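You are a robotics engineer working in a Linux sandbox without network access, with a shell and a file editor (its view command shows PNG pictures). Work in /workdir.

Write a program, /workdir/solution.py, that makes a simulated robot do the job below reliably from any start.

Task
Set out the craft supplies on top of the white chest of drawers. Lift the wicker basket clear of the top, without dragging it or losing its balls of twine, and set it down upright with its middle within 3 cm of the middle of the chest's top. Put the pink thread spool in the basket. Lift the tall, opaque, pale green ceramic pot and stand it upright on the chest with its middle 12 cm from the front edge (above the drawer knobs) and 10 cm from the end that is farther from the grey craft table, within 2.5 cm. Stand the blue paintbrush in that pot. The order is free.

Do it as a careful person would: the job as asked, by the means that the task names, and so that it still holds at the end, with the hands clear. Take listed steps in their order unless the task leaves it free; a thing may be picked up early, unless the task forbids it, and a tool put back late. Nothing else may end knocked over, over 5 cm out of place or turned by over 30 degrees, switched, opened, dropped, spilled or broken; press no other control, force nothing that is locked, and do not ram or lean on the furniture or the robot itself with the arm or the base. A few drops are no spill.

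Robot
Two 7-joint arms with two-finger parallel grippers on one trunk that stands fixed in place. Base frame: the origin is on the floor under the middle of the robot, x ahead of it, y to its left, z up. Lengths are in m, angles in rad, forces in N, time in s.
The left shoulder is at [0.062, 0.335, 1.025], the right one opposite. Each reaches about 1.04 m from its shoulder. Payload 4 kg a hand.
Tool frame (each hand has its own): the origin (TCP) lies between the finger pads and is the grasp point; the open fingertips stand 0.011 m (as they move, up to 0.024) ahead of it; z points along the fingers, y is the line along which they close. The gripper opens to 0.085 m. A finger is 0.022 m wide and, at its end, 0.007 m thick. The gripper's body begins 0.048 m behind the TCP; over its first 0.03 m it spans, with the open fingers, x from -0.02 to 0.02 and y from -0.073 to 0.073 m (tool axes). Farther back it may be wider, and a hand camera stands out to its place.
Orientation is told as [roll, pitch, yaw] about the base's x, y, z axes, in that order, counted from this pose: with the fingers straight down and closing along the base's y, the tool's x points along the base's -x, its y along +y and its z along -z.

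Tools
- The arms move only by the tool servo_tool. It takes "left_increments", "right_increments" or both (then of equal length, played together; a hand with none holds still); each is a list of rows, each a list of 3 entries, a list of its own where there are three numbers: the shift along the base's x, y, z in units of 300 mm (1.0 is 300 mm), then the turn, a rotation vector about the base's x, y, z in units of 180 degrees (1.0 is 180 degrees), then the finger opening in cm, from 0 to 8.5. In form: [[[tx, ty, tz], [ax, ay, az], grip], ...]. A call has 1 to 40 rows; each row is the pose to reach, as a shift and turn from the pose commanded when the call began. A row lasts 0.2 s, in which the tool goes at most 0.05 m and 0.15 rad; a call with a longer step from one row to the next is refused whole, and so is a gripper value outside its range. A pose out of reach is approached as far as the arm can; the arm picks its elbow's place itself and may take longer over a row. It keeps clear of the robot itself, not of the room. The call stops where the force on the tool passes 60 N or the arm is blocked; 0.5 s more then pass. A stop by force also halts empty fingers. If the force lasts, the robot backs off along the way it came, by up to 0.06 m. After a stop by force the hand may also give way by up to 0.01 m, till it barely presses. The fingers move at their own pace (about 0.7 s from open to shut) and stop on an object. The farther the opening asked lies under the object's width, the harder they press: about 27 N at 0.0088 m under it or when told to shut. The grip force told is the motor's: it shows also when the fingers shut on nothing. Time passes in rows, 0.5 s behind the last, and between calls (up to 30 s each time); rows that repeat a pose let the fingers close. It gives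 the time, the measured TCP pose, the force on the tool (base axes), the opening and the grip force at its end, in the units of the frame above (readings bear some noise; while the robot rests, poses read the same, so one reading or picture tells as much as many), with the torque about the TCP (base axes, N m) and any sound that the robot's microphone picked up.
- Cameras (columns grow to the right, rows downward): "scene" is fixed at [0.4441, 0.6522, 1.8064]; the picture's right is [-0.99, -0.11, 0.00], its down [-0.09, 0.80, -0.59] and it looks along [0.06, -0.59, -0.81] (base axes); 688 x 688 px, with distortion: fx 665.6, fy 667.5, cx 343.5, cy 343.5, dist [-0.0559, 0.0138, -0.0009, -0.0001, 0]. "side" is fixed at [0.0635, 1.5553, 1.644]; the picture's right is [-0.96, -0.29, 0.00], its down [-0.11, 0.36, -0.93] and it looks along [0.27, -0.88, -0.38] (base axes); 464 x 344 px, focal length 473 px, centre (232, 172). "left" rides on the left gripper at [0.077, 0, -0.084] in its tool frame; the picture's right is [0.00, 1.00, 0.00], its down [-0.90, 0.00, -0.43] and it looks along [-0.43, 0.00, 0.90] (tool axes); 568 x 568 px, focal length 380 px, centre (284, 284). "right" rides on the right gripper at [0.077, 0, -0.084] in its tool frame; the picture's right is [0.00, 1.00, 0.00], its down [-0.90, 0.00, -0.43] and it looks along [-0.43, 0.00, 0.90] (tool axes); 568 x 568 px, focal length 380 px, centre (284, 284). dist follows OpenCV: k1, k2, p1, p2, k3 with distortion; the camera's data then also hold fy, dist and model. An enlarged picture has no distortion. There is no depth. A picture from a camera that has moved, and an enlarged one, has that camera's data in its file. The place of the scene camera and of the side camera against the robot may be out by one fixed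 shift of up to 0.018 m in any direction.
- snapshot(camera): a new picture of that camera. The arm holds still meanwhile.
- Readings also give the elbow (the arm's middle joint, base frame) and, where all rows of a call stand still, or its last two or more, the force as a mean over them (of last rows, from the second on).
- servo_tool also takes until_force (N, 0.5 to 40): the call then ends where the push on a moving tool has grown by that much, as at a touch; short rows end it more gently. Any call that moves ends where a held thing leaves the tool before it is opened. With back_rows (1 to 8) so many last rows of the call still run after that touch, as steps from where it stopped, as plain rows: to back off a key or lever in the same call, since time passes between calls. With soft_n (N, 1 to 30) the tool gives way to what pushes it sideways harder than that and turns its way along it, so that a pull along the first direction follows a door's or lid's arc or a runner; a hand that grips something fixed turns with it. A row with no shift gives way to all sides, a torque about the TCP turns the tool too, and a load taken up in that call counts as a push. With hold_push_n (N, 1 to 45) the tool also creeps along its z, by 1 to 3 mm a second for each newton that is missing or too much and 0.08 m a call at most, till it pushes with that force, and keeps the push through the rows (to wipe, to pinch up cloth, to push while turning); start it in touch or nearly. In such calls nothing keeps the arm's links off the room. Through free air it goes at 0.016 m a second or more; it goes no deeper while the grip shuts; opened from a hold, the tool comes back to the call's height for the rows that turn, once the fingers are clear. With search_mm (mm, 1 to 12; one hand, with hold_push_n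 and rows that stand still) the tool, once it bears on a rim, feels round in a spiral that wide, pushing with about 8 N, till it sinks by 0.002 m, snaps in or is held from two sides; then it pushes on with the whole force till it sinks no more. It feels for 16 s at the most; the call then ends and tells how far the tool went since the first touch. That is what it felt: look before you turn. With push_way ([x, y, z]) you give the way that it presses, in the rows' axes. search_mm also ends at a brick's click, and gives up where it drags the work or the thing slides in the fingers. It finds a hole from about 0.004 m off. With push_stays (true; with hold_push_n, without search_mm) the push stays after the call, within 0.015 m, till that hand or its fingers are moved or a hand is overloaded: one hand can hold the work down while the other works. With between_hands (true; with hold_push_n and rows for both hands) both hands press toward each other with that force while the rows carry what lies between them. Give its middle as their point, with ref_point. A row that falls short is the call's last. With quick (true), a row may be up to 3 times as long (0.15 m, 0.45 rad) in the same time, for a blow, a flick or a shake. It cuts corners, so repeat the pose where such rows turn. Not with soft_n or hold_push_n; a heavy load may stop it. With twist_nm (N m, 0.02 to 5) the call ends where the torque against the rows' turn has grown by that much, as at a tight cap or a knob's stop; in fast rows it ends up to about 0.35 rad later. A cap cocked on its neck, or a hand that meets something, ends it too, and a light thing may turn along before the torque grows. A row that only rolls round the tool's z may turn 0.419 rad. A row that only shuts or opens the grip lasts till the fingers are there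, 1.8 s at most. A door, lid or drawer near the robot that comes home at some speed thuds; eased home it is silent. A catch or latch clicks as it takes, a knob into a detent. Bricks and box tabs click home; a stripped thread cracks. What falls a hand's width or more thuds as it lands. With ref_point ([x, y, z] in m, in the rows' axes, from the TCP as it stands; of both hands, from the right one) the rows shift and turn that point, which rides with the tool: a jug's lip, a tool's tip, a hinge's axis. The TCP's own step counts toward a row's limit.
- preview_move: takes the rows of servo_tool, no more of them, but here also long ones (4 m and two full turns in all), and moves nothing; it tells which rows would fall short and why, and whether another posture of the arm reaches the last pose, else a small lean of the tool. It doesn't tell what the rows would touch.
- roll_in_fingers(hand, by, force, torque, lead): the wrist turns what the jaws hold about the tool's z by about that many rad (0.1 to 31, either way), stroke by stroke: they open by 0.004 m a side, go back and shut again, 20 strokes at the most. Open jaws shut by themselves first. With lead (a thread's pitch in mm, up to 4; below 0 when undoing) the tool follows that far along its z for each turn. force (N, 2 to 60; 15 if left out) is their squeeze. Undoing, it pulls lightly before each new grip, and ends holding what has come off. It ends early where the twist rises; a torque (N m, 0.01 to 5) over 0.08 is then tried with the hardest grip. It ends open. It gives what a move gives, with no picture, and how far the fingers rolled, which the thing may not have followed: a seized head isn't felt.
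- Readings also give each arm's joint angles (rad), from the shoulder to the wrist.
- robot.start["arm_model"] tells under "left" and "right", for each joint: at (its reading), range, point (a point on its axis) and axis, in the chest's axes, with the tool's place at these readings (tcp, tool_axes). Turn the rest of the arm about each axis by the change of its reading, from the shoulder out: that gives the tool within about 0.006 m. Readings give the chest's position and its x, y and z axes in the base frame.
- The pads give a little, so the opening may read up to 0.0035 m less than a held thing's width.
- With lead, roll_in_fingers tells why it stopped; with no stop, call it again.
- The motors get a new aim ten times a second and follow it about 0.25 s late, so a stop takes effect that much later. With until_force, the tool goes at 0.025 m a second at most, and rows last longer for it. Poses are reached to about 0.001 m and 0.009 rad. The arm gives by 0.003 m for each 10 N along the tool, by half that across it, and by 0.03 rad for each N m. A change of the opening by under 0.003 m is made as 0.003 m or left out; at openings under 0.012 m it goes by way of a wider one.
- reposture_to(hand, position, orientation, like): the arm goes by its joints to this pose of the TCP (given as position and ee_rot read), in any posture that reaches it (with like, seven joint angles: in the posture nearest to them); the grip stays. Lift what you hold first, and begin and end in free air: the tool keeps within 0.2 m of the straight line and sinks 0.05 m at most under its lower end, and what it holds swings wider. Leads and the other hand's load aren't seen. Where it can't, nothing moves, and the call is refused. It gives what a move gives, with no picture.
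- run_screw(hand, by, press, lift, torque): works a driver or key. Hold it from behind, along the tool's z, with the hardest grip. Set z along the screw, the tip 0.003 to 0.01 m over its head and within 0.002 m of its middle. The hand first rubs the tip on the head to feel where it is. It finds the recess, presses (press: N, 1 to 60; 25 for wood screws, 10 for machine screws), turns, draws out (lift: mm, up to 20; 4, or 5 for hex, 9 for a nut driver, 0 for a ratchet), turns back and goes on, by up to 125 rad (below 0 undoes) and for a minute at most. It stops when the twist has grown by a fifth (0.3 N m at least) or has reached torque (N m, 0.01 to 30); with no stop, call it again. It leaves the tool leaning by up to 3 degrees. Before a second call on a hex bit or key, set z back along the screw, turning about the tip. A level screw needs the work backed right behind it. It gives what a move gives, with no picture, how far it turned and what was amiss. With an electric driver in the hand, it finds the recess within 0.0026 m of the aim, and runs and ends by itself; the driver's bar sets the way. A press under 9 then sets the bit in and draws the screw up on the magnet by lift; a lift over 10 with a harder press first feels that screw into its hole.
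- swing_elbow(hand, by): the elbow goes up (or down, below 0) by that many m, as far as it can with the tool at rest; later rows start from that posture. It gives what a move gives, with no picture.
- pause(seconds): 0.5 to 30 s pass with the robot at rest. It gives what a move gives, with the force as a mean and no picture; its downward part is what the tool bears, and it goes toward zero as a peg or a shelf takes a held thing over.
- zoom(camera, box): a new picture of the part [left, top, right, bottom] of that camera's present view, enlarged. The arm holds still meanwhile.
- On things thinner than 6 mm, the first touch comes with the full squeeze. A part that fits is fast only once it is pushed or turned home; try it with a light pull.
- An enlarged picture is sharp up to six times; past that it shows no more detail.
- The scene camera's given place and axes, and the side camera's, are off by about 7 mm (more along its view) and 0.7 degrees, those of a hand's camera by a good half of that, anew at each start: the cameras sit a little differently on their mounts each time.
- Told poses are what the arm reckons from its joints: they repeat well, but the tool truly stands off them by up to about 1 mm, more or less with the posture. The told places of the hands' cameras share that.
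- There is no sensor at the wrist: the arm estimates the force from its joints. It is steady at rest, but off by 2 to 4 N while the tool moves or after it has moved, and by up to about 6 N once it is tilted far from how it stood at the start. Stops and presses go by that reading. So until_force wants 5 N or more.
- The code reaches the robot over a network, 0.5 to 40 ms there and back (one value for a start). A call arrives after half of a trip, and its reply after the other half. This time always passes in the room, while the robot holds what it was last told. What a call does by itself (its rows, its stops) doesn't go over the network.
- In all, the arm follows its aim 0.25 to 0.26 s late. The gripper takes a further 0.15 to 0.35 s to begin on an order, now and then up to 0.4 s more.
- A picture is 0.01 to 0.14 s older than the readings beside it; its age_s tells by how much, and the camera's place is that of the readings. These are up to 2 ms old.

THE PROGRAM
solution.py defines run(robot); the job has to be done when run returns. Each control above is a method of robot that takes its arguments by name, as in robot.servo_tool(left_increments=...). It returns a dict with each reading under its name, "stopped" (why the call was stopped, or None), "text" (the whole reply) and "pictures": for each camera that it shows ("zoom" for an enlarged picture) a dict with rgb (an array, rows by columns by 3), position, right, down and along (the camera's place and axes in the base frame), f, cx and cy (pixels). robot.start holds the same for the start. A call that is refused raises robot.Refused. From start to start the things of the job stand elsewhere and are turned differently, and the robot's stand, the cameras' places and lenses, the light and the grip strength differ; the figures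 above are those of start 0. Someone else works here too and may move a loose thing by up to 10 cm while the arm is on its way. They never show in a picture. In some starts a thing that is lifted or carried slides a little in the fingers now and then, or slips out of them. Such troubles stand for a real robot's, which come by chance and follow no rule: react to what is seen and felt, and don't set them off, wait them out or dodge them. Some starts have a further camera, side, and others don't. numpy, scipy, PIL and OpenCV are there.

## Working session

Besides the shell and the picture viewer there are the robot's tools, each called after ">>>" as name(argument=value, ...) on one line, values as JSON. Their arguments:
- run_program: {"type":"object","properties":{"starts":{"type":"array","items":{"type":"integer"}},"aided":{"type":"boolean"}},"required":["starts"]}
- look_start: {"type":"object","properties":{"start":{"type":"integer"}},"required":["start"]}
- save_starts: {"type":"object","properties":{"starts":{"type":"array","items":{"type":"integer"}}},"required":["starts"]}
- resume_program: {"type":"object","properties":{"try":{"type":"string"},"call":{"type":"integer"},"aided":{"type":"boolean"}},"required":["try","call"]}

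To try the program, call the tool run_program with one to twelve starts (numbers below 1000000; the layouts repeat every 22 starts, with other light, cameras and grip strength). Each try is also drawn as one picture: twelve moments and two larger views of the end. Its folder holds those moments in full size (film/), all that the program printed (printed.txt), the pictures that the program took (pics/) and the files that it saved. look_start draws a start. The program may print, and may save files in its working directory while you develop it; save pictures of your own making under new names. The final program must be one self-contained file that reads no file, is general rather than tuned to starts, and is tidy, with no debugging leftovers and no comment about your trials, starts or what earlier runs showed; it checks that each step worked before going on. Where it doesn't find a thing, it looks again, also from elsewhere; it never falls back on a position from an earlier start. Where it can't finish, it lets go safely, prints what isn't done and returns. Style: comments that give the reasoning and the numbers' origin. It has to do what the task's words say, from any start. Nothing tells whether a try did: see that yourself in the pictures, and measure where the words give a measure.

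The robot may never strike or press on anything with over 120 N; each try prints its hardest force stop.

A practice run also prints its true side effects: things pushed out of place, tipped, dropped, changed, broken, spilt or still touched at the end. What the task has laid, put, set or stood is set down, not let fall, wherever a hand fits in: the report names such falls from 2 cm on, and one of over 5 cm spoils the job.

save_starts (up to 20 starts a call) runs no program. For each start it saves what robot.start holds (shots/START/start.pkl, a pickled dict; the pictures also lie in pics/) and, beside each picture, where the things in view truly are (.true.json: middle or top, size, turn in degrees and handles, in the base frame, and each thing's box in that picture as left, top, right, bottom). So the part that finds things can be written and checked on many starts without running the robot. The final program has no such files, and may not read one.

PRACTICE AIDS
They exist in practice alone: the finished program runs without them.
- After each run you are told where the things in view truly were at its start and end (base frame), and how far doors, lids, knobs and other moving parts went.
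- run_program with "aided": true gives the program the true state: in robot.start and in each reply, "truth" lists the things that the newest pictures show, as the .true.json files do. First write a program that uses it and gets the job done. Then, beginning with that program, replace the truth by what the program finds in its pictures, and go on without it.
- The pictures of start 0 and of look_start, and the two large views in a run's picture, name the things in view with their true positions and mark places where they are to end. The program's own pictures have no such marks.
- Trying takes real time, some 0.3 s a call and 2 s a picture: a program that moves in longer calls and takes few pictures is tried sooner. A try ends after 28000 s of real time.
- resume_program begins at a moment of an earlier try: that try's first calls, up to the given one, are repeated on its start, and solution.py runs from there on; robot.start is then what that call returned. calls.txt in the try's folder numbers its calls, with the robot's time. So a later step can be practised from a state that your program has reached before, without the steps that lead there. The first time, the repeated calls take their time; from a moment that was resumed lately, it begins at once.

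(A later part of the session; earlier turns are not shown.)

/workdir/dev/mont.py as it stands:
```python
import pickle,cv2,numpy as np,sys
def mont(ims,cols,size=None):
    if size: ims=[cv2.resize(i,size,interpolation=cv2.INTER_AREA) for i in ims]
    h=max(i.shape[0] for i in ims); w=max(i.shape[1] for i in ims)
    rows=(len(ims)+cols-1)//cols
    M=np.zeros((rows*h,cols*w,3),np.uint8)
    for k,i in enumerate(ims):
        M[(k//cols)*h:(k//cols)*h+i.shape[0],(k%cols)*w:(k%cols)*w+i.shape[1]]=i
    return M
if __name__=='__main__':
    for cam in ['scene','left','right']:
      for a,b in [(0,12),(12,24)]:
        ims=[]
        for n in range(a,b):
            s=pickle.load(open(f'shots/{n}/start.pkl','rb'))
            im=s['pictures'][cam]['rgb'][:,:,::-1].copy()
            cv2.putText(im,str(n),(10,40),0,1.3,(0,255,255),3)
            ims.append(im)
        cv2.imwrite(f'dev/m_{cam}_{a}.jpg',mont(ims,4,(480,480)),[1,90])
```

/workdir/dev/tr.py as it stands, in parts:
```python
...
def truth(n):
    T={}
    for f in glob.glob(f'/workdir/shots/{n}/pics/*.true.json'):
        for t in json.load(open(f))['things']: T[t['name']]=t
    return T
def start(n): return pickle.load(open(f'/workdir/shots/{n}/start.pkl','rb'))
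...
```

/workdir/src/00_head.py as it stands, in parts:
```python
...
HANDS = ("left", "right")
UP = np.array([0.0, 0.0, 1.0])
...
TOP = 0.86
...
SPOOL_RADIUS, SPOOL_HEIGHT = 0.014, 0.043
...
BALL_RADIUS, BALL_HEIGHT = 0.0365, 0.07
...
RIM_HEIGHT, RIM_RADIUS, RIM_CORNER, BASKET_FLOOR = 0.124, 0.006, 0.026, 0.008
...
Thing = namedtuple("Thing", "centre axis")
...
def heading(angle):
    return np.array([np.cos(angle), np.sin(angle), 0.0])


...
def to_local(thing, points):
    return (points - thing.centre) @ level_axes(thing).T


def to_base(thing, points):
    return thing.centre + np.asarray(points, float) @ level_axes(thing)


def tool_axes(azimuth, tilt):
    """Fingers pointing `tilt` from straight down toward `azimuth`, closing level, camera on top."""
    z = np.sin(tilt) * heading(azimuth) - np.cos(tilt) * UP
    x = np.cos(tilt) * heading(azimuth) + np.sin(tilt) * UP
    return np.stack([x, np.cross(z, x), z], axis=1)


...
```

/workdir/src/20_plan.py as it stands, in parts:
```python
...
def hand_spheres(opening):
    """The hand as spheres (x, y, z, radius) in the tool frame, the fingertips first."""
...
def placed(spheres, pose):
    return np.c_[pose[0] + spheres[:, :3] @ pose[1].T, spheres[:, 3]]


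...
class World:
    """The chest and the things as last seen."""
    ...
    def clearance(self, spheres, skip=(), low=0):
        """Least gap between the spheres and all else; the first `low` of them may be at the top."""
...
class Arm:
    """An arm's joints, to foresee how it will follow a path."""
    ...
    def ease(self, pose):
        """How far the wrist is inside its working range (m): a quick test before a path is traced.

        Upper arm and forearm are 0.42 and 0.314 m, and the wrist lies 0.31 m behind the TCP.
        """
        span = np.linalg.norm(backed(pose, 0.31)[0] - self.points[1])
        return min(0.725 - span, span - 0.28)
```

```bash
cd /workdir && cat runs/007_start3/log.txt | cut -c1-400 | grep -v "^left_\|^right_\|^chest"; echo ======; cat runs/007_start11/log.txt | cut -c1-400 | grep -v "^left_\|^right_\|^chest"
```

```text
[15.3] spool grasp 0.0007821292446579985 left [  0. -10.   0.]
[15.3] SETBACK put_spool_in_basket no way to take the spool time: 15.3
right joints allow a turn about the tool's z of: [4.014, -4.014]
[15.3] snap scene [('wicker basket', [0.79, 0.234, 0.925], -90.0, 0), ('thread spool', [0.561, 0.235, 0.881], 63.0, 0), ('brush pot', [0.551, 0.345, 0.915], -173.0, 0), ('art brush', [0.561, -0.146, 0.865], -31.0, 0)]
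[18.0] snap scene [('wicker basket', [0.79, 0.234, 0.925], -90.0, 0), ('thread spool', [0.561, 0.235, 0.881], 63.0, 0), ('brush pot', [0.551, 0.345, 0.915], -173.0, 0), ('art brush', [0.561, -0.146, 0.865], -31.0, 0)]
[18.0] spool grasp 0.0007821292446579985 left [  0. -10.   0.]
[18.0] SETBACK put_spool_in_basket no way to take the spool 01, 0.3299, 1.2396]
left joints allow a turn about the tool's z of: [4.014, -4.014]
right joints allow a turn about the tool's z of: [4.014, -4.014]
[18.0] snap scene [('wicker basket', [0.79, 0.234, 0.925], -90.0, 0), ('thread spool', [0.561, 0.235, 0.881], 63.0, 0), ('brush pot', [0.551, 0.345, 0.915], -173.0, 0), ('art brush', [0.561, -0.146, 0.865], -31.0, 0)]
[21.6] snap scene [('wicker basket', [0.79, 0.234, 0.925], -90.0, 0), ('thread spool', [0.561, 0.235, 0.881], 63.0, 0), ('brush pot', [0.551, 0.345, 0.915], -173.0, 0), ('art brush', [0.561, -0.146, 0.865], -31.0, 0)]
[21.6] pot grasp 0.02498131700797732 left [  0. -40.   0.]
[24.5] snap left [('wicker basket', [0.79, 0.234, 0.925], -90.0, 0), ('thread spool', [0.561, 0.235, 0.881], 63.0, 0), ('brush pot', [0.551, 0.345, 0.915], -173.0, 0), ('art brush', [0.561, -0.146, 0.865], -31.0, 0)]
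[28.1] approach left 0.001114108254006753
[29.8] grip pot 0.0734 [0.5504 0.3448 0.9509]
[39.9] set down pot early by 0.0015000000000000673 [1.0, -0.2, -1.2] 0.0727
[44.1] snap scene [('wicker basket', [0.79, 0.234, 0.925], -90.0, 0), ('thread spool', [0.561, 0.235, 0.881], 63.0, 0), ('brush pot', [0.604, -0.3, 0.915], 139.0, 0), ('art brush', [0.561, -0.146, 0.865], -31.0, 0)]
[44.1] brush way 0.014564316017669783 -59.99999999999999 [-59.1643 -46.3232 -54.0201] 25 [ 1.0129  0.5111  0.6217  1.7496  1.2163  1.0938 -2.1297]
[53.3] snap right [('wicker basket', [0.79, 0.234, 0.925], -90.0, 0), ('thread spool', [0.561, 0.235, 0.881], 63.0, 0), ('brush pot', [0.604, -0.3, 0.915], 139.0, 0), ('art brush', [0.561, -0.146, 0.865], -31.0, 0)]
[57.9] approach left 0.005223914268017034
[60.3] grip brush 0.0 [ 0.5889 -0.1628  0.8863]
[60.3] SETBACK stand_brush the fingers did not close on the brush time: 60.3
right joints allow a turn about the tool's z of: [2.793, -4.538]
[60.3] snap scene [('wicker basket', [0.79, 0.234, 0.925], -90.0, 0), ('thread spool', [0.561, 0.235, 0.881], 63.0, 0), ('brush pot', [0.604, -0.3, 0.915], 139.0, 0), ('art brush', [0.607, -0.127, 0.865], -27.0, 0)]
[67.8] snap scene [('wicker basket', [0.79, 0.234, 0.925], -90.0, 0), ('thread spool', [0.561, 0.235, 0.881], 63.0, 0), ('brush pot', [0.604, -0.3, 0.915], 139.0, 0), ('art brush', [0.607, -0.127, 0.865], -27.0, 0)]
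[67.8] MOVED brush [ 0.561 -0.146  0.865] [ 0.607 -0.127  0.865] -27.0 0
[67.8] brush way 0.011965561188261257 -59.99999999999999 [-84.3154 -32.0386 -66.7403] 28 [ 0.9212  0.8108  0.5784  1.4724  1.1618  1.4524 -2.099 ]
[76.8] snap right [('wicker basket', [0.79, 0.234, 0.925], -90.0, 0), ('thread spool', [0.561, 0.235, 0.881], 63.0, 0), ('brush pot', [0.604, -0.3, 0.915], 139.0, 0), ('art brush', [0.607, -0.127, 0.865], -27.0, 0)]
[81.2] approach left 0.005233473885403455
[83.4] grip brush 0.0086 [ 0.6399 -0.1438  0.8882]
[85.0] snap right [('wicker basket', [0.79, 0.234, 0.925], -90.0, 0), ('thread spool', [0.561, 0.235, 0.881], 63.0, 0), ('brush pot', [0.604, -0.3, 0.915], 139.0, 0), ('art brush', [0.607, -0.126, 0.905], -27.0, 0)]
[85.0] brush way 0.012003671230337748 -59.99999999999999 [-84.1033 -31.982  -66.6649] 28 [ 0.9356  0.8131  0.596   1.4687  1.1468  1.4473 -2.0878]
[91.5] snap right [('wicker basket', [0.79, 0.234, 0.925], -90.0, 0), ('thread spool', [0.561, 0.235, 0.881], 63.0, 0), ('brush pot', [0.604, -0.3, 0.915], 139.0, 0), ('art brush', [0.619, -0.325, 1.101], -62.0, 75)]
[96.0] set down brush early by -0.0020999999999999804 [1.2, 0.5, -0.8] 0.0086
[102.0] snap scene [('wicker basket', [0.79, 0.234, 0.925], -90.0, 0), ('thread spool', [0.561, 0.235, 0.881], 63.0, 0), ('brush pot', [0.604, -0.3, 0.915], 139.0, 0), ('art brush', [0.613, -0.321, 0.963], -62.0, 60)]
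[102.0] MOVED brush [ 0.6145 -0.3188  0.9729] [ 0.613 -0.321  0.963] -62.0 60
[102.0] basket 35.0 0.0 0.007782695236039694
[111.8] snap left [('wicker basket', [0.79, 0.234, 0.925], -90.0, 0), ('thread spool', [0.561, 0.235, 0.881], 63.0, 0), ('brush pot', [0.604, -0.3, 0.915], 139.0, 0), ('art brush', [0.613, -0.321, 0.963], -62.0, 60)]
[116.0] approach left 0.00017855985674174567
[119.6] approach left -8.057534681095416e-05
[121.5] grip [(0.0079, [0.9, 3.7, -0.4], [-0.01, 0.44, 0.03]), (0.0079, [3.0, -2.4, 0.5], [-0.42, 0.02, 0.07])]
[123.3] lift None [(0.0079, [0.8, 2.8, -6.0], [0.34, 0.33, 0.18]), (0.0079, [2.6, -2.8, -4.4], [-0.21, -0.01, 0.06])]
[123.3] snap scene [('wicker basket', [0.79, 0.234, 0.959], -90.0, 0), ('thread spool', [0.561, 0.235, 0.881], 63.0, 0), ('brush pot', [0.604, -0.3, 0.915], 139.0, 0), ('art brush', [0.613, -0.321, 0.963], -62.0, 60)]
[127.3] carry None [(0.0079, [1.1, 5.5, -5.4], [0.28, 0.46, -0.31]), (0.0079, [1.9, -1.4, -3.4], [-0.39, 0.22, -0.01])]
[129.9] down 0.004100000000000003 [(0.0079, [0.6, 3.1, -0.4], [0.22, 0.5, 0.11]), (0.0079, [1.1, -0.1, 2.7], [-0.71, 0.75, 0.12])]
[133.3] snap scene [('wicker basket', [0.711, 0.001, 0.925], -90.0, 0), ('thread spool', [0.561, 0.235, 0.881], 63.0, 0), ('brush pot', [0.604, -0.3, 0.915], 139.0, 0), ('art brush', [0.613, -0.321, 0.963], -62.0, 60)]
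[140.4] snap scene [('wicker basket', [0.711, 0.001, 0.925], -90.0, 0), ('thread spool', [0.561, 0.235, 0.881], 63.0, 0), ('brush pot', [0.604, -0.3, 0.915], 139.0, 0), ('art brush', [0.613, -0.321, 0.963], -62.0, 60)]
======
[15.2] spool grasp 0.0009597620874318101 left [  0. -10.   0.]
[15.2] SETBACK put_spool_in_basket no way to take the spool time: 15.2
right joints allow a turn about the tool's z of: [4.189, -4.014]
[15.2] snap scene [('wicker basket', [0.79, 0.265, 0.925], -90.0, 0), ('thread spool', [0.497, 0.234, 0.881], -176.0, 0), ('brush pot', [0.585, 0.336, 0.915], 133.0, 0), ('art brush', [0.575, -0.128, 0.865], -46.0, 0)]
[18.2] snap scene [('wicker basket', [0.79, 0.265, 0.925], -90.0, 0), ('thread spool', [0.497, 0.234, 0.881], -176.0, 0), ('brush pot', [0.585, 0.336, 0.915], 133.0, 0), ('art brush', [0.575, -0.128, 0.865], -46.0, 0)]
[18.2] spool grasp 0.0009597620874318101 left [  0. -10.   0.]
[18.2] SETBACK put_spool_in_basket no way to take the spool .3699, 0.3303, 1.2398]
left joints allow a turn about the tool's z of: [4.014, -4.189]
right joints allow a turn about the tool's z of: [4.189, -4.014]
[18.2] snap scene [('wicker basket', [0.79, 0.265, 0.925], -90.0, 0), ('thread spool', [0.497, 0.234, 0.881], -176.0, 0), ('brush pot', [0.585, 0.336, 0.915], 133.0, 0), ('art brush', [0.575, -0.128, 0.865], -46.0, 0)]
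[21.4] snap scene [('wicker basket', [0.79, 0.265, 0.925], -90.0, 0), ('thread spool', [0.497, 0.234, 0.881], -176.0, 0), ('brush pot', [0.585, 0.336, 0.915], 133.0, 0), ('art brush', [0.575, -0.128, 0.865], -46.0, 0)]
[21.4] pot grasp 0.02498131700797732 left [  0. -40.   0.]
[24.4] snap left [('wicker basket', [0.79, 0.265, 0.925], -90.0, 0), ('thread spool', [0.497, 0.234, 0.881], -176.0, 0), ('brush pot', [0.585, 0.336, 0.915], 133.0, 0), ('art brush', [0.575, -0.128, 0.865], -46.0, 0)]
[29.9] approach left 0.001609823642951617
[32.3] grip pot 0.0444 [0.5861 0.3331 0.9598]
[32.3] SETBACK stand_pot the fingers did not close on the pot time: 32.3
left joints allow a turn about the tool's z of: [6.109, -6.109]
[32.3] snap scene [('wicker basket', [0.79, 0.265, 0.925], -90.0, 0), ('thread spool', [0.497, 0.234, 0.881], -176.0, 0), ('brush pot', [0.58, 0.321, 0.915], 127.0, 0), ('art brush', [0.575, -0.128, 0.865], -46.0, 0)]
[39.8] snap scene [('wicker basket', [0.79, 0.265, 0.925], -90.0, 0), ('thread spool', [0.497, 0.234, 0.881], -176.0, 0), ('brush pot', [0.581, 0.308, 0.915], 117.0, 0), ('art brush', [0.575, -0.128, 0.865], -46.0, 0)]
[39.8] MOVED pot [0.585 0.336 0.915] [0.581 0.308 0.915] 117.0 0
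[39.8] pot grasp 0.02498131700797732 left [  0. -40.   0.]
[42.7] snap left [('wicker basket', [0.79, 0.265, 0.925], -90.0, 0), ('thread spool', [0.497, 0.234, 0.881], -176.0, 0), ('brush pot', [0.581, 0.308, 0.915], 117.0, 0), ('art brush', [0.575, -0.128, 0.865], -46.0, 0)]
[46.3] approach left -0.00023103191211962075
[48.3] grip pot 0.0739 [0.581  0.3086 0.9507]
[57.8] set down pot early by 0.0017000000000000452 [0.2, 0.6, -0.9] 0.0739
[62.0] snap scene [('wicker basket', [0.79, 0.265, 0.925], -90.0, 0), ('thread spool', [0.497, 0.234, 0.881], -176.0, 0), ('brush pot', [0.605, -0.299, 0.915], 72.0, 0), ('art brush', [0.575, -0.128, 0.865], -46.0, 0)]
[62.0] brush way 0.014564316017669783 -59.99999999999999 [-59.1643 -46.3232 -54.0201] 23 [ 0.981   0.5046  0.5723  1.7453  1.2322  1.1168 -2.138 ]
[71.3] snap right [('wicker basket', [0.79, 0.265, 0.925], -90.0, 0), ('thread spool', [0.497, 0.234, 0.881], -176.0, 0), ('brush pot', [0.605, -0.299, 0.915], 72.0, 0), ('art brush', [0.575, -0.128, 0.865], -46.0, 0)]
[75.8] approach left 0.004921661552460025
[78.2] grip brush 0.0093 [ 0.5979 -0.1508  0.8861]
[79.7] snap right [('wicker basket', [0.79, 0.265, 0.925], -90.0, 0), ('thread spool', [0.497, 0.234, 0.881], -176.0, 0), ('brush pot', [0.605, -0.299, 0.915], 72.0, 0), ('art brush', [0.575, -0.128, 0.905], -46.0, 0)]
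[79.7] brush way 0.014513256162625474 -59.99999999999999 [-59.0638 -46.939  -53.2959] 23 [ 0.9944  0.5032  0.5791  1.7534  1.238   1.1162 -2.1398]
[85.1] snap right [('wicker basket', [0.79, 0.265, 0.925], -90.0, 0), ('thread spool', [0.497, 0.234, 0.881], -176.0, 0), ('brush pot', [0.605, -0.299, 0.915], 72.0, 0), ('art brush', [0.62, -0.324, 1.1], -58.0, 75)]
[89.6] set down brush early by -0.003599999999999815 [-3.9, -6.6, 2.9] 0.0093
[95.3] snap scene [('wicker basket', [0.79, 0.265, 0.925], -90.0, 0), ('thread spool', [0.497, 0.234, 0.881], -176.0, 0), ('brush pot', [0.605, -0.299, 0.915], 72.0, 0), ('art brush', [0.619, -0.318, 0.963], -62.0, 60)]
[95.3] MOVED brush [ 0.6155 -0.3185  0.9727] [ 0.619 -0.318  0.963] -62.0 60
[95.3] basket 40.0 0.0 0.006037365984045364
[103.8] snap left [('wicker basket', [0.79, 0.265, 0.925], -90.0, 0), ('thread spool', [0.497, 0.234, 0.881], -176.0, 0), ('brush pot', [0.605, -0.299, 0.915], 72.0, 0), ('art brush', [0.619, -0.318, 0.963], -62.0, 60)]
[108.0] approach left -0.00045971020983543137
[111.4] approach left 0.00048358063567892714
[113.4] grip [(0.0081, [1.6, 1.7, -0.9], [0.6, -0.54, 0.06]), (0.0081, [-2.5, -3.9, 0.4], [-0.44, -0.02, 0.26])]
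[115.1] lift None [(0.0081, [0.6, 1.1, -5.3], [0.57, -0.16, -0.01]), (0.0081, [-0.3, -5.2, -4.8], [-0.06, 0.01, 0.36])]
[115.1] snap scene [('wicker basket', [0.79, 0.267, 0.961], -90.0, 0), ('thread spool', [0.497, 0.234, 0.881], -176.0, 0), ('brush pot', [0.605, -0.299, 0.915], 72.0, 0), ('art brush', [0.619, -0.318, 0.963], -62.0, 60)]
[119.4] carry None [(0.0081, [0.1, 2.4, -4.5], [0.49, -0.14, 0.15]), (0.0081, [-1.8, -5.8, -3.9], [-0.19, -0.05, 0.38])]
[122.0] down 0.006900000000000028 [(0.0081, [-2.1, 0.3, -0.3], [0.13, -0.23, 0.33]), (0.0081, [-1.8, -3.8, -3.1], [0.11, -0.01, 0.23])]
[125.4] snap scene [('wicker basket', [0.711, -0.001, 0.925], -90.0, 0), ('thread spool', [0.497, 0.234, 0.881], -176.0, 0), ('brush pot', [0.605, -0.299, 0.915], 72.0, 0), ('art brush', [0.619, -0.318, 0.963], -62.0, 60)]
[132.6] snap scene [('wicker basket', [0.711, -0.001, 0.925], -90.0, 0), ('thread spool', [0.497, 0.234, 0.881], -176.0, 0), ('brush pot', [0.605, -0.299, 0.915], 72.0, 0), ('art brush', [0.619, -0.318, 0.963], -62.0, 60)]
```

```bash
cd /workdir && sed -n 1,30p runs/007_start11/calls.txt | cut -c1-260; ls runs/007_start11/pics runs/007_start11/film; grep -A22 "SETBACK stand_pot" runs/007_start11/log.txt | cut -c1-200
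```

```text
1 7.6 s servo_tool
2 15.2 s servo_tool
3 17.1 s snapshot
4 18.2 s servo_tool
5 18.2 s snapshot
6 20.3 s snapshot
7 21.4 s servo_tool
8 21.5 s snapshot
9 24.4 s servo_tool
10 24.4 s snapshot
11 25.3 s servo_tool
12 27.0 s servo_tool
13 28.9 s servo_tool
14 29.9 s servo_tool
15 32.3 s servo_tool
16 32.3 s snapshot
17 35.1 s servo_tool
18 36.8 s servo_tool
19 39.8 s servo_tool
20 39.8 s snapshot
21 42.7 s servo_tool
22 42.7 s snapshot
23 43.8 s servo_tool
24 46.3 s servo_tool
25 48.3 s servo_tool
26 49.9 s servo_tool
27 55.0 s servo_tool
28 57.8 s servo_tool
29 58.5 s servo_tool
30 60.0 s servo_tool
runs/007_start11/film:
00_0s.png
01_17s.png
02_20s.png
03_32s.png
04_40s.png
05_55s.png
06_68s.png
07_78s.png
08_95s.png
09_115s.png
10_125s.png
11_133s.png

runs/007_start11/pics:
000_left.json
000_left.png
000_right.json
000_right.png
000_scene.json
000_scene.png
000_side.json
000_side.png
005_scene.json
005_scene.png
007_scene.json
007_scene.png
008_scene.json
008_scene.png
010_scene.json
010_scene.png
012_left.json
012_left.png
020_scene.json
020_scene.png
025_scene.json
025_scene.png
027_left.json
027_left.png
040_scene.json
040_scene.png
044_right.json
044_right.png
052_right.json
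052_right.png
055_right.json
055_right.png
063_scene.json
063_scene.png
067_left.json
067_left.png
075_scene.json
075_scene.png
081_scene.json
081_scene.png
085_scene.json
085_scene.png
[32.3] SETBACK stand_pot the fingers did not close on the pot time: 32.3
left_position: [0.5861, 0.3331, 0.9598]
left_ee_rot: [0.008, 0.708, 3.142]
left_wrist_force: [-1.3, -2.4, 14.9]
left_mean force: [-1.73, -3.69, 13.02]
left_moment: [-0.67, 0.12, 0.13]
left_gripper_width: 0.0444
left_grasp_force: 37.1
left_joint angles: [-0.086, 0.283, -0.077, 2.133, -0.077, 0.019, 0.099]
left_elbow: [0.1758, 0.345, 1.4289]
right_position: [0.37, -0.3301, 1.2399]
right_ee_rot: [-0.003, 0.435, -3.14]
right_wrist_force: [-1.6, 0.4, 0.0]
right_mean force: [-1.54, -0.54, 0.2]
right_moment: [-0.1, -0.22, -0.03]
right_gripper_width: 0.0853
right_grasp_force: 0.1
right_joint angles: [0.271, -0.302, 0.161, 1.567, 0.089, 1.44, -0.096]
right_elbow: [-0.058, -0.368, 1.4271]
left joints allow a turn about the tool's z of: [6.109, -6.109]
chest position: [-0.0002, -0.0002, 1.0249]
chest axes: [[1.0, 0.0, 0.0003], [0.0, 1.0, 0.0002], [-0.0003, -0.0002, 1.0]]
[32.3] snap scene [('wicker basket', [0.79, 0.265, 0.925], -90.0, 0), ('thread spool', [0.497, 0.234, 0.881], -176.0, 0), ('brush pot', [0.58, 0.321, 0.915], 127.0, 0), ('art brush', [0.575, -0.128, 0
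```

View /workdir/runs/007_start11/film.png

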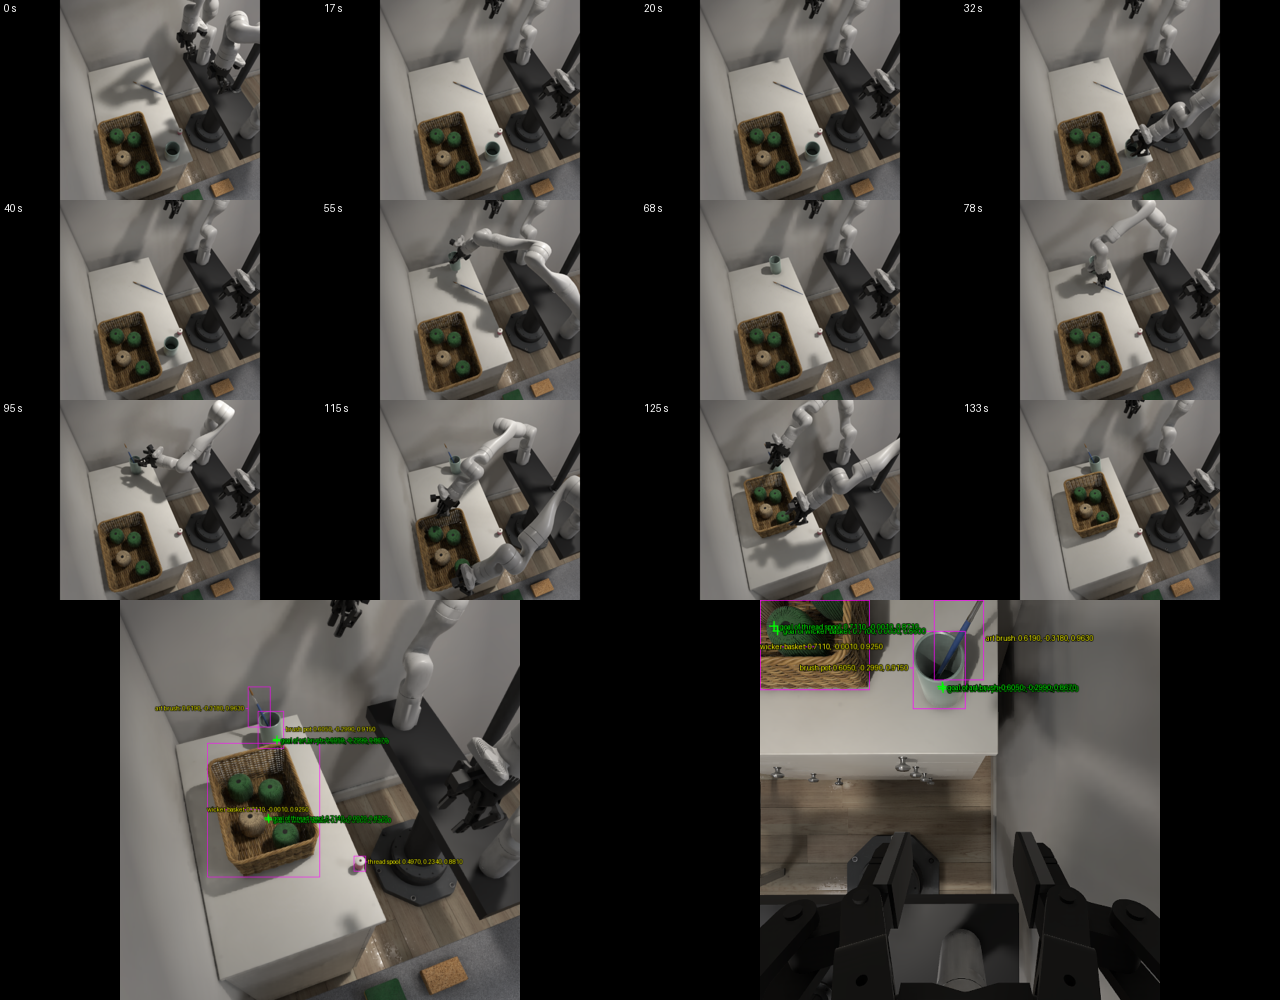

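```bash
cd /workdir && cat dev/tr.py dev/data.py dev/build.sh dev/mm.py dev/g.py; python3 - <<'E'
import sys; sys.path.insert(0,'dev')
from tr import *
import numpy as np
for n in range(22):
    T=truth(n)
    try:
        d={t['name']:t for t in (T if isinstance(T,list) else T.values())}
    except Exception as e:
        print(type(T),e); break
    cx=d['chest of drawers top']['top'][0]
    print(n,cx,*[(k[:5],np.round(np.array(d[k]['centre'][:2])-[cx,0],3).tolist(),d[k]['yaw']) for k in ('wicker basket','thread spool','brush pot','art brush') if k in d])
s=start(0); print(s['arm_model']['left']['range'])
E
```

```text
import json,pickle,numpy as np,glob
def truth(n):
    T={}
    for f in glob.glob(f'/workdir/shots/{n}/pics/*.true.json'):
        for t in json.load(open(f))['things']: T[t['name']]=t
    return T
def start(n): return pickle.load(open(f'/workdir/shots/{n}/start.pkl','rb'))
if __name__=='__main__':
  for n in range(40):
    T=truth(n); s=start(n)
    c=T['chest of drawers top']
    o=f"{n:2d} top{c['top']} {c['yaw']}"
    for k in ['wicker basket','thread spool','brush pot','art brush']:
        t=T.get(k)
        o+=f" {k.split()[1][:5]}{t['centre'][:2]} {t['yaw']:.0f}"+(f" tilt{t['tilt']}" if t['tilt'] else '') if t else ' NONE'
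    print(o, [k for k in T if k not in ['wicker basket','thread spool','brush pot','art brush','chest of drawers top']], len(s['pictures']))
  print(set((k,tuple(t['size'])) for n in range(40) for k,t in truth(n).items()))
  for n in range(24):
    s=start(n); print(n,s['left_position'],s['right_position'],s['pictures']['scene']['position'],s['pictures']['scene']['along'],s['pictures']['scene']['f'],s['pictures']['scene']['rgb'].shape,s['pictures']['left']['f'],s['pictures']['left']['rgb'].shape,s['chest position'])
import sys,pickle,glob,os; sys.path.insert(0,'/workdir/dev')
from sol import *; from tr import *; from g import rot
np.set_printoptions(precision=2,suppress=True,linewidth=200)
def probe_views():
    for d in sorted(glob.glob('/workdir/runs/*/views.pkl')):
        T,S=pickle.load(open(d,'rb')); cf=d+'.fix'
        if not os.path.exists(cf): pickle.dump({h:calibrate_on_pads(View(c),p)[0] for tag,h,c,p in S[:2]},open(cf,'wb'))
        fix=pickle.load(open(cf,'rb'))
        yield d.split('/')[-2],T,[(tag,h,View(c,fix[h]),p) for tag,h,c,p in S]
def shot_views(ns):
    for n in ns:
        s=start(n); cf=f'/workdir/shots/{n}/fix.pkl'
        if not os.path.exists(cf): pickle.dump({h:calibrate_on_pads(View(s['pictures'][h]),(np.array(s[h+'_position']),rot(s[h+'_ee_rot']))) for h in HANDS},open(cf,'wb'))
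        fix=pickle.load(open(cf,'rb'))
        yield n,truth(n),s,fix
#!/bin/bash
cd /workdir; cat src/[0-9]*.py > dev/sol.py
#!/usr/bin/env python3
"""mm.py out cols size files..."""
import sys,cv2,os
sys.path.insert(0,'/workdir/dev')
from mont import mont
out,cols,size=sys.argv[1],int(sys.argv[2]),int(sys.argv[3])
ims=[]
for f in sys.argv[4:]:
    im=cv2.imread(f); s=size/max(im.shape[:2])
    im=cv2.resize(im,None,fx=s,fy=s,interpolation=cv2.INTER_AREA if s<1 else cv2.INTER_CUBIC)
    cv2.putText(im,os.path.basename(f)[:-4],(4,14),0,0.5,(0,255,255),1); ims.append(im)
cv2.imwrite(out,mont(ims,cols),[1,90])
import numpy as np,cv2,json,pickle
from scipy.spatial.transform import Rotation as Ro
R0=np.diag([-1.,1,-1])
def rot(e): return Ro.from_euler('xyz',e).as_matrix()@R0
def load(f):
    c=json.load(open(f[:-4]+'.json')); c={k:(np.array(v) if isinstance(v,list) else v) for k,v in c.items()}
    c['rgb']=cv2.imread(f)[:,:,::-1].copy(); return c
def proj(c,P):
    P=np.asarray(P,float)-c['position']; d=P@c['along']
    x=P@c['right']/d; y=P@c['down']/d
    if 'dist' in c:
        k1,k2,p1,p2,k3=c['dist']; r=x*x+y*y; g=1+r*(k1+r*(k2+r*k3))
        x,y=x*g+2*p1*x*y+p2*(r+2*x*x),y*g+p1*(r+2*y*y)+2*p2*x*y
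    return np.stack([c['cx']+c['f']*x,c['cy']+c.get('fy',c['f'])*y],-1)
def ray(c,uv):
    uv=np.asarray(uv,float).reshape(-1,1,2)
    K=np.array([[c['f'],0,c['cx']],[0,c.get('fy',c['f']),c['cy']],[0,0,1]])
    n=cv2.undistortPoints(uv,K,np.array(c.get('dist',[0,0,0,0,0]),float)).reshape(-1,2)
    return n[:,:1]*c['right']+n[:,1:]*c['down']+c['along']
def onz(c,uv,z):
    d=ray(c,uv); return c['position']+d*((z-c['position'][2])/d[:,2])[:,None]
def ortho(c,z,x0,x1,y0,y1,res=0.002):
    X,Y=np.meshgrid(np.arange(x1,x0,-res),np.arange(y1,y0,-res),indexing='ij')
    uv=proj(c,np.stack([X,Y,np.full_like(X,z)],-1)).astype(np.float32)
    return cv2.remap(c['rgb'],uv[...,0],uv[...,1],cv2.INTER_LINEAR)
0 0.66 ('wicke', [0.08, 0.16], -90.0) ('threa', [-0.209, 0.062], -105.0) ('brush', [-0.155, 0.273], 48.0) ('art b', [-0.098, -0.113], -176.0)
1 0.76 ('wicke', [0.08, 0.265], -90.0) ('threa', [-0.189, 0.131], -180.0) ('brush', [-0.147, 0.299], 92.0) ('art b', [-0.161, -0.295], -89.0)
2 0.71 ('wicke', [0.08, 0.261], -90.0) ('threa', [-0.174, 0.156], 57.0) ('brush', [-0.144, 0.264], -176.0) ('art b', [-0.15, -0.176], 177.0)
3 0.71 ('wicke', [0.08, 0.234], -90.0) ('threa', [-0.149, 0.235], 63.0) ('brush', [-0.159, 0.345], -173.0) ('art b', [-0.149, -0.146], -31.0)
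4 0.76 ('wicke', [0.08, 0.242], -90.0) ('threa', [-0.172, 0.217], -68.0) ('brush', [-0.17, 0.329], -126.0) ('art b', [-0.112, -0.113], -146.0)
5 0.71 ('wicke', [0.08, 0.251], -90.0) ('threa', [-0.087, 0.24], 170.0) ('brush', [-0.163, 0.306], -3.0) ('art b', [-0.184, -0.091], 60.0)
6 0.66 ('wicke', [0.08, 0.172], -90.0) ('threa', [-0.194, 0.059], 175.0) ('brush', [-0.096, 0.288], -1.0) ('art b', [-0.016, -0.146], -74.0)
7 0.76 ('wicke', [0.08, 0.16], -90.0) ('threa', [-0.189, 0.005], 68.0) ('brush', [-0.169, 0.294], -19.0) ('art b', [-0.157, -0.209], 170.0)
8 0.71 ('wicke', [0.08, 0.171], -90.0) ('threa', [-0.16, 0.082], 82.0) ('brush', [-0.144, 0.313], -127.0) ('art b', [-0.157, -0.205], -18.0)
9 0.76 ('wicke', [0.08, 0.263], -90.0) ('threa', [-0.203, 0.206], 67.0) ('brush', [-0.169, 0.306], -167.0) ('art b', [-0.158, 0.03], -31.0)
10 0.71 ('wicke', [0.08, 0.24], -90.0) ('threa', [-0.179, 0.0], -162.0) ('brush', [-0.115, 0.361], -180.0) ('art b', [-0.157, -0.172], 165.0)
11 0.71 ('wicke', [0.08, 0.265], -90.0) ('threa', [-0.213, 0.234], -176.0) ('brush', [-0.125, 0.336], 133.0) ('art b', [-0.135, -0.128], -46.0)
12 0.71 ('wicke', [0.08, 0.272], -90.0) ('threa', [-0.191, 0.238], 98.0) ('brush', [-0.096, 0.346], 89.0) ('art b', [-0.137, -0.191], 162.0)
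13 0.71 ('wicke', [0.08, 0.164], -90.0) ('threa', [-0.157, 0.028], -143.0) ('brush', [-0.148, 0.358], 162.0) ('art b', [-0.097, -0.2], -21.0)
14 0.66 ('wicke', [0.08, 0.243], -90.0) ('threa', [-0.208, 0.095], -126.0) ('brush', [-0.12, 0.323], 44.0) ('art b', [0.034, -0.146], 87.0)
15 0.76 ('wicke', [0.08, 0.261], -90.0) ('threa', [-0.155, 0.077], 103.0) ('brush', [-0.155, 0.248], 7.0) ('art b', [-0.161, -0.131], -69.0)
16 0.76 ('wicke', [0.08, 0.163], -90.0) ('threa', [-0.194, 0.313], 72.0) ('brush', [-0.123, 0.339], -5.0) ('art b', [-0.137, -0.186], -30.0)
17 0.71 ('wicke', [0.08, 0.161], -90.0) ('threa', [-0.211, 0.006], 114.0) ('brush', [-0.169, 0.351], 107.0) ('art b', [-0.18, -0.155], 59.0)
18 0.71 ('wicke', [0.08, 0.175], -90.0) ('threa', [-0.166, 0.098], 2.0) ('brush', [-0.111, 0.252], -112.0) ('art b', [-0.136, -0.211], 0.0)
19 0.71 ('wicke', [0.08, 0.236], -90.0) ('threa', [-0.211, -0.023], 156.0) ('brush', [-0.116, 0.307], 43.0) ('art b', [-0.145, -0.146], -6.0)
20 0.76 ('wicke', [0.08, 0.157], -90.0) ('threa', [-0.159, 0.066], -165.0) ('brush', [-0.124, 0.243], 81.0) ('art b', [-0.187, -0.183], -96.0)
21 0.66 ('wicke', [0.08, 0.169], -90.0) ('threa', [-0.107, 0.345], 95.0) ('brush', [-0.162, 0.269], 1.0) ('art b', [-0.039, -0.169], -173.0)
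[[-3.05433, 3.05433], [-2.19911, 2.19911], [-3.05433, 3.05433], [0.03491, 2.53073], [-3.05433, 3.05433], [-2.04204, 2.04204], [-3.05433, 3.05433]]
```

```bash
cd /workdir && cat > dev/berth.py <<'E'
import sys; sys.path.insert(0,'/workdir/dev')
from tr import *
src=''.join(open('/workdir/src/'+f).read() for f in ('00_head.py','20_plan.py'))
exec(src)
_td=thing_distance
def thing_distance(points,name,thing):
    if name.startswith('ball'): return np.linalg.norm(points-thing.centre,axis=-1)-BALL_RADIUS
    return _td(points,name,thing)
s=start(0)
arms={h:Arm(s['arm_model'][h],np.array(s['chest position']),np.array(s['chest axes'])) for h in HANDS}
np.set_printoptions(precision=3,suppress=True,linewidth=200)
for cx,bx,by in ((.76,.08,.25),(.76,.08,.16),(.76,0,0),(.71,.08,.25),(.71,0,0)):
  w=World(Thing(np.array([cx,0,TOP]),heading(0)))
  b=w.things['basket']=Thing(np.array([cx+bx,by,TOP]),heading(0))
  for k,d in enumerate([(-.04,-.06),(.045,-.11),(.04,.02),(-.04,.1)]): w.things[f'ball {k}']=Thing(to_base(b,[*d,.043]),UP)
  spots=to_base(b,[(x,y,BASKET_FLOOR+SPOOL_HEIGHT/2) for x in np.arange(-.075,.076,.005) for y in np.arange(-.135,.136,.005)])
  free=w.clearance(np.c_[spots,np.full(len(spots),SPOOL_RADIUS)][:,None],(),1); spots=spots[free>.012]
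  for rise in (0.005,0.012,0.02,0.027):
    res=[]
    for tilt in range(0,41,5):
      for az in range(-180,180,15):
        ax=tool_axes(np.radians(az),np.radians(tilt))
        sp=hand_spheres(0.038); tips=placed(hand_spheres(0.028)[:12],(np.zeros(3),ax))
        off=-0.004*ax[:,2]; off=off+UP*(rise-SPOOL_HEIGHT/2-((tips[:,2]-tips[:,3]).min()+off[2]))
        col=np.concatenate([placed(sp,(off+r*UP,ax)) for r in (0,.03,.06)])
        g=w.clearance(col+np.c_[spots,np.zeros(len(spots))][:,None])
        for h in HANDS:
          e=np.array([arms[h].ease((p+off+.03*UP,ax)) for p in spots[np.argsort(-g)[:8]]]); o=np.argsort(-g)[:8]
          for i,ee in zip(o,e):
            if ee>0: res.append((g[i],ee,h,tilt,az,to_local(b,spots[i])[:2]))
    res.sort(key=lambda r:-r[0]); seen=[]; out=[]
    for r in res:
      if all(np.linalg.norm(r[5]-q)>.04 for q in seen): seen.append(r[5]); out.append(f"{r[0]*1000:.0f}mm e{r[1]*1000:.0f} {r[2]} t{r[3]} a{r[4]} {r[5]}")
    print(cx,bx,by,rise,' | '.join(out[:3]))
E
time python3 dev/berth.py
```

```text
0.76 0.08 0.25 0.005 5mm e6 left t15 a-45 [-0.03  0.02] | 5mm e1 left t30 a30 [0.06  0.115] | 3mm e30 left t25 a-15 [0.02  0.085]
0.76 0.08 0.25 0.012 8mm e4 left t15 a-45 [-0.03  0.02] | 7mm e17 left t35 a30 [0.065 0.115] | 4mm e50 left t30 a15 [0.025 0.105]
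0.76 0.08 0.25 0.02 10mm e5 left t40 a45 [0.06  0.115] | 8mm e13 left t15 a-30 [-0.03   0.015] | 5mm e26 left t25 a0 [0.025 0.095]
0.76 0.08 0.25 0.027 13mm e0 left t30 a30 [0.055 0.11 ] | 10mm e11 left t15 a-30 [-0.03  0.02] | 5mm e3 left t25 a-60 [-0.025 -0.125]
0.76 0.08 0.16 0.005 5mm e20 left t20 a-45 [-0.03  0.01] | 4mm e14 left t30 a30 [0.035 0.115] | -6mm e49 left t35 a-45 [-0.015 -0.125]
0.76 0.08 0.16 0.012 7mm e4 left t35 a30 [0.065 0.115] | 6mm e19 left t20 a-45 [-0.03   0.015] | 4mm e41 left t30 a15 [0.025 0.105]
0.76 0.08 0.16 0.02 8mm e6 left t35 a30 [0.06 0.11] | 8mm e4 left t15 a-30 [-0.03   0.015] | 3mm e7 left t30 a-60 [-0.025 -0.125]
0.76 0.08 0.16 0.027 12mm e4 left t35 a30 [0.06 0.11] | 10mm e3 left t15 a-30 [-0.03  0.02] | 5mm e97 left t40 a0 [0.025 0.09 ]
0.76 0 0 0.005 7mm e10 left t10 a-45 [-0.035  0.015] | 6mm e1 right t35 a45 [0.06  0.115] | 4mm e4 right t0 a-105 [-0.04  -0.125]
0.76 0 0 0.012 10mm e8 left t10 a-45 [-0.035  0.015] | 8mm e4 right t35 a45 [0.055 0.115] | 5mm e14 left t15 a-30 [0.02  0.085]
0.76 0 0 0.02 12mm e7 left t10 a-45 [-0.035  0.02 ] | 12mm e2 right t35 a45 [0.055 0.115] | 7mm e6 right t15 a-60 [-0.03  -0.125]
0.76 0 0 0.027 15mm e3 right t35 a45 [0.055 0.11 ] | 13mm e5 left t10 a-45 [-0.035  0.02 ] | 8mm e4 right t15 a-60 [-0.03  -0.125]
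0.71 0.08 0.25 0.005 10mm e10 left t25 a45 [0.055 0.115] | 8mm e3 left t0 a-45 [-0.04  0.02] | 3mm e12 left t15 a-30 [0.025 0.085]
0.71 0.08 0.25 0.012 13mm e7 left t25 a45 [0.055 0.11 ] | 11mm e1 left t0 a-45 [-0.04  0.02] | 5mm e15 left t15 a-30 [0.02  0.085]
0.71 0.08 0.25 0.02 16mm e5 left t25 a45 [0.055 0.11 ] | 13mm e14 left t5 a-45 [-0.035  0.02 ] | 7mm e19 left t15 a-60 [-0.03  -0.125]
0.71 0.08 0.25 0.027 18mm e8 left t25 a45 [0.05 0.11] | 15mm e24 left t0 a-180 [-0.07  0.02] | 13mm e10 left t5 a-30 [-0.03  0.02]
0.71 0 0 0.005 13mm e4 left t20 a45 [0.055 0.11 ] | 8mm e9 left t0 a-45 [-0.04  0.02] | 4mm e34 left t10 a-30 [0.02  0.085]
0.71 0 0 0.012 14mm e2 left t20 a45 [0.055 0.11 ] | 11mm e7 left t0 a-45 [-0.04  0.02] | 7mm e32 left t10 a-30 [0.02  0.085]
0.71 0 0 0.02 16mm e4 left t20 a45 [0.05 0.11] | 15mm e4 left t0 a-45 [-0.04  0.02] | 9mm e15 right t10 a-105 [-0.04  -0.125]
0.71 0 0 0.027 18mm e2 left t0 a-45 [-0.04  0.02] | 18mm e12 left t25 a45 [0.05 0.11] | 12mm e23 right t5 a-105 [-0.035 -0.125]
real	0m36.855s
user	0m31.062s
sys	0m5.858s
```

```bash
cd /workdir && python3 dev/mm.py dev/a.jpg 3 568 runs/007_start11/pics/{044,052,055}_right.png $(ls runs/007_start2/pics/*_right.png | tail -3)
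```

```text
(no output)
```

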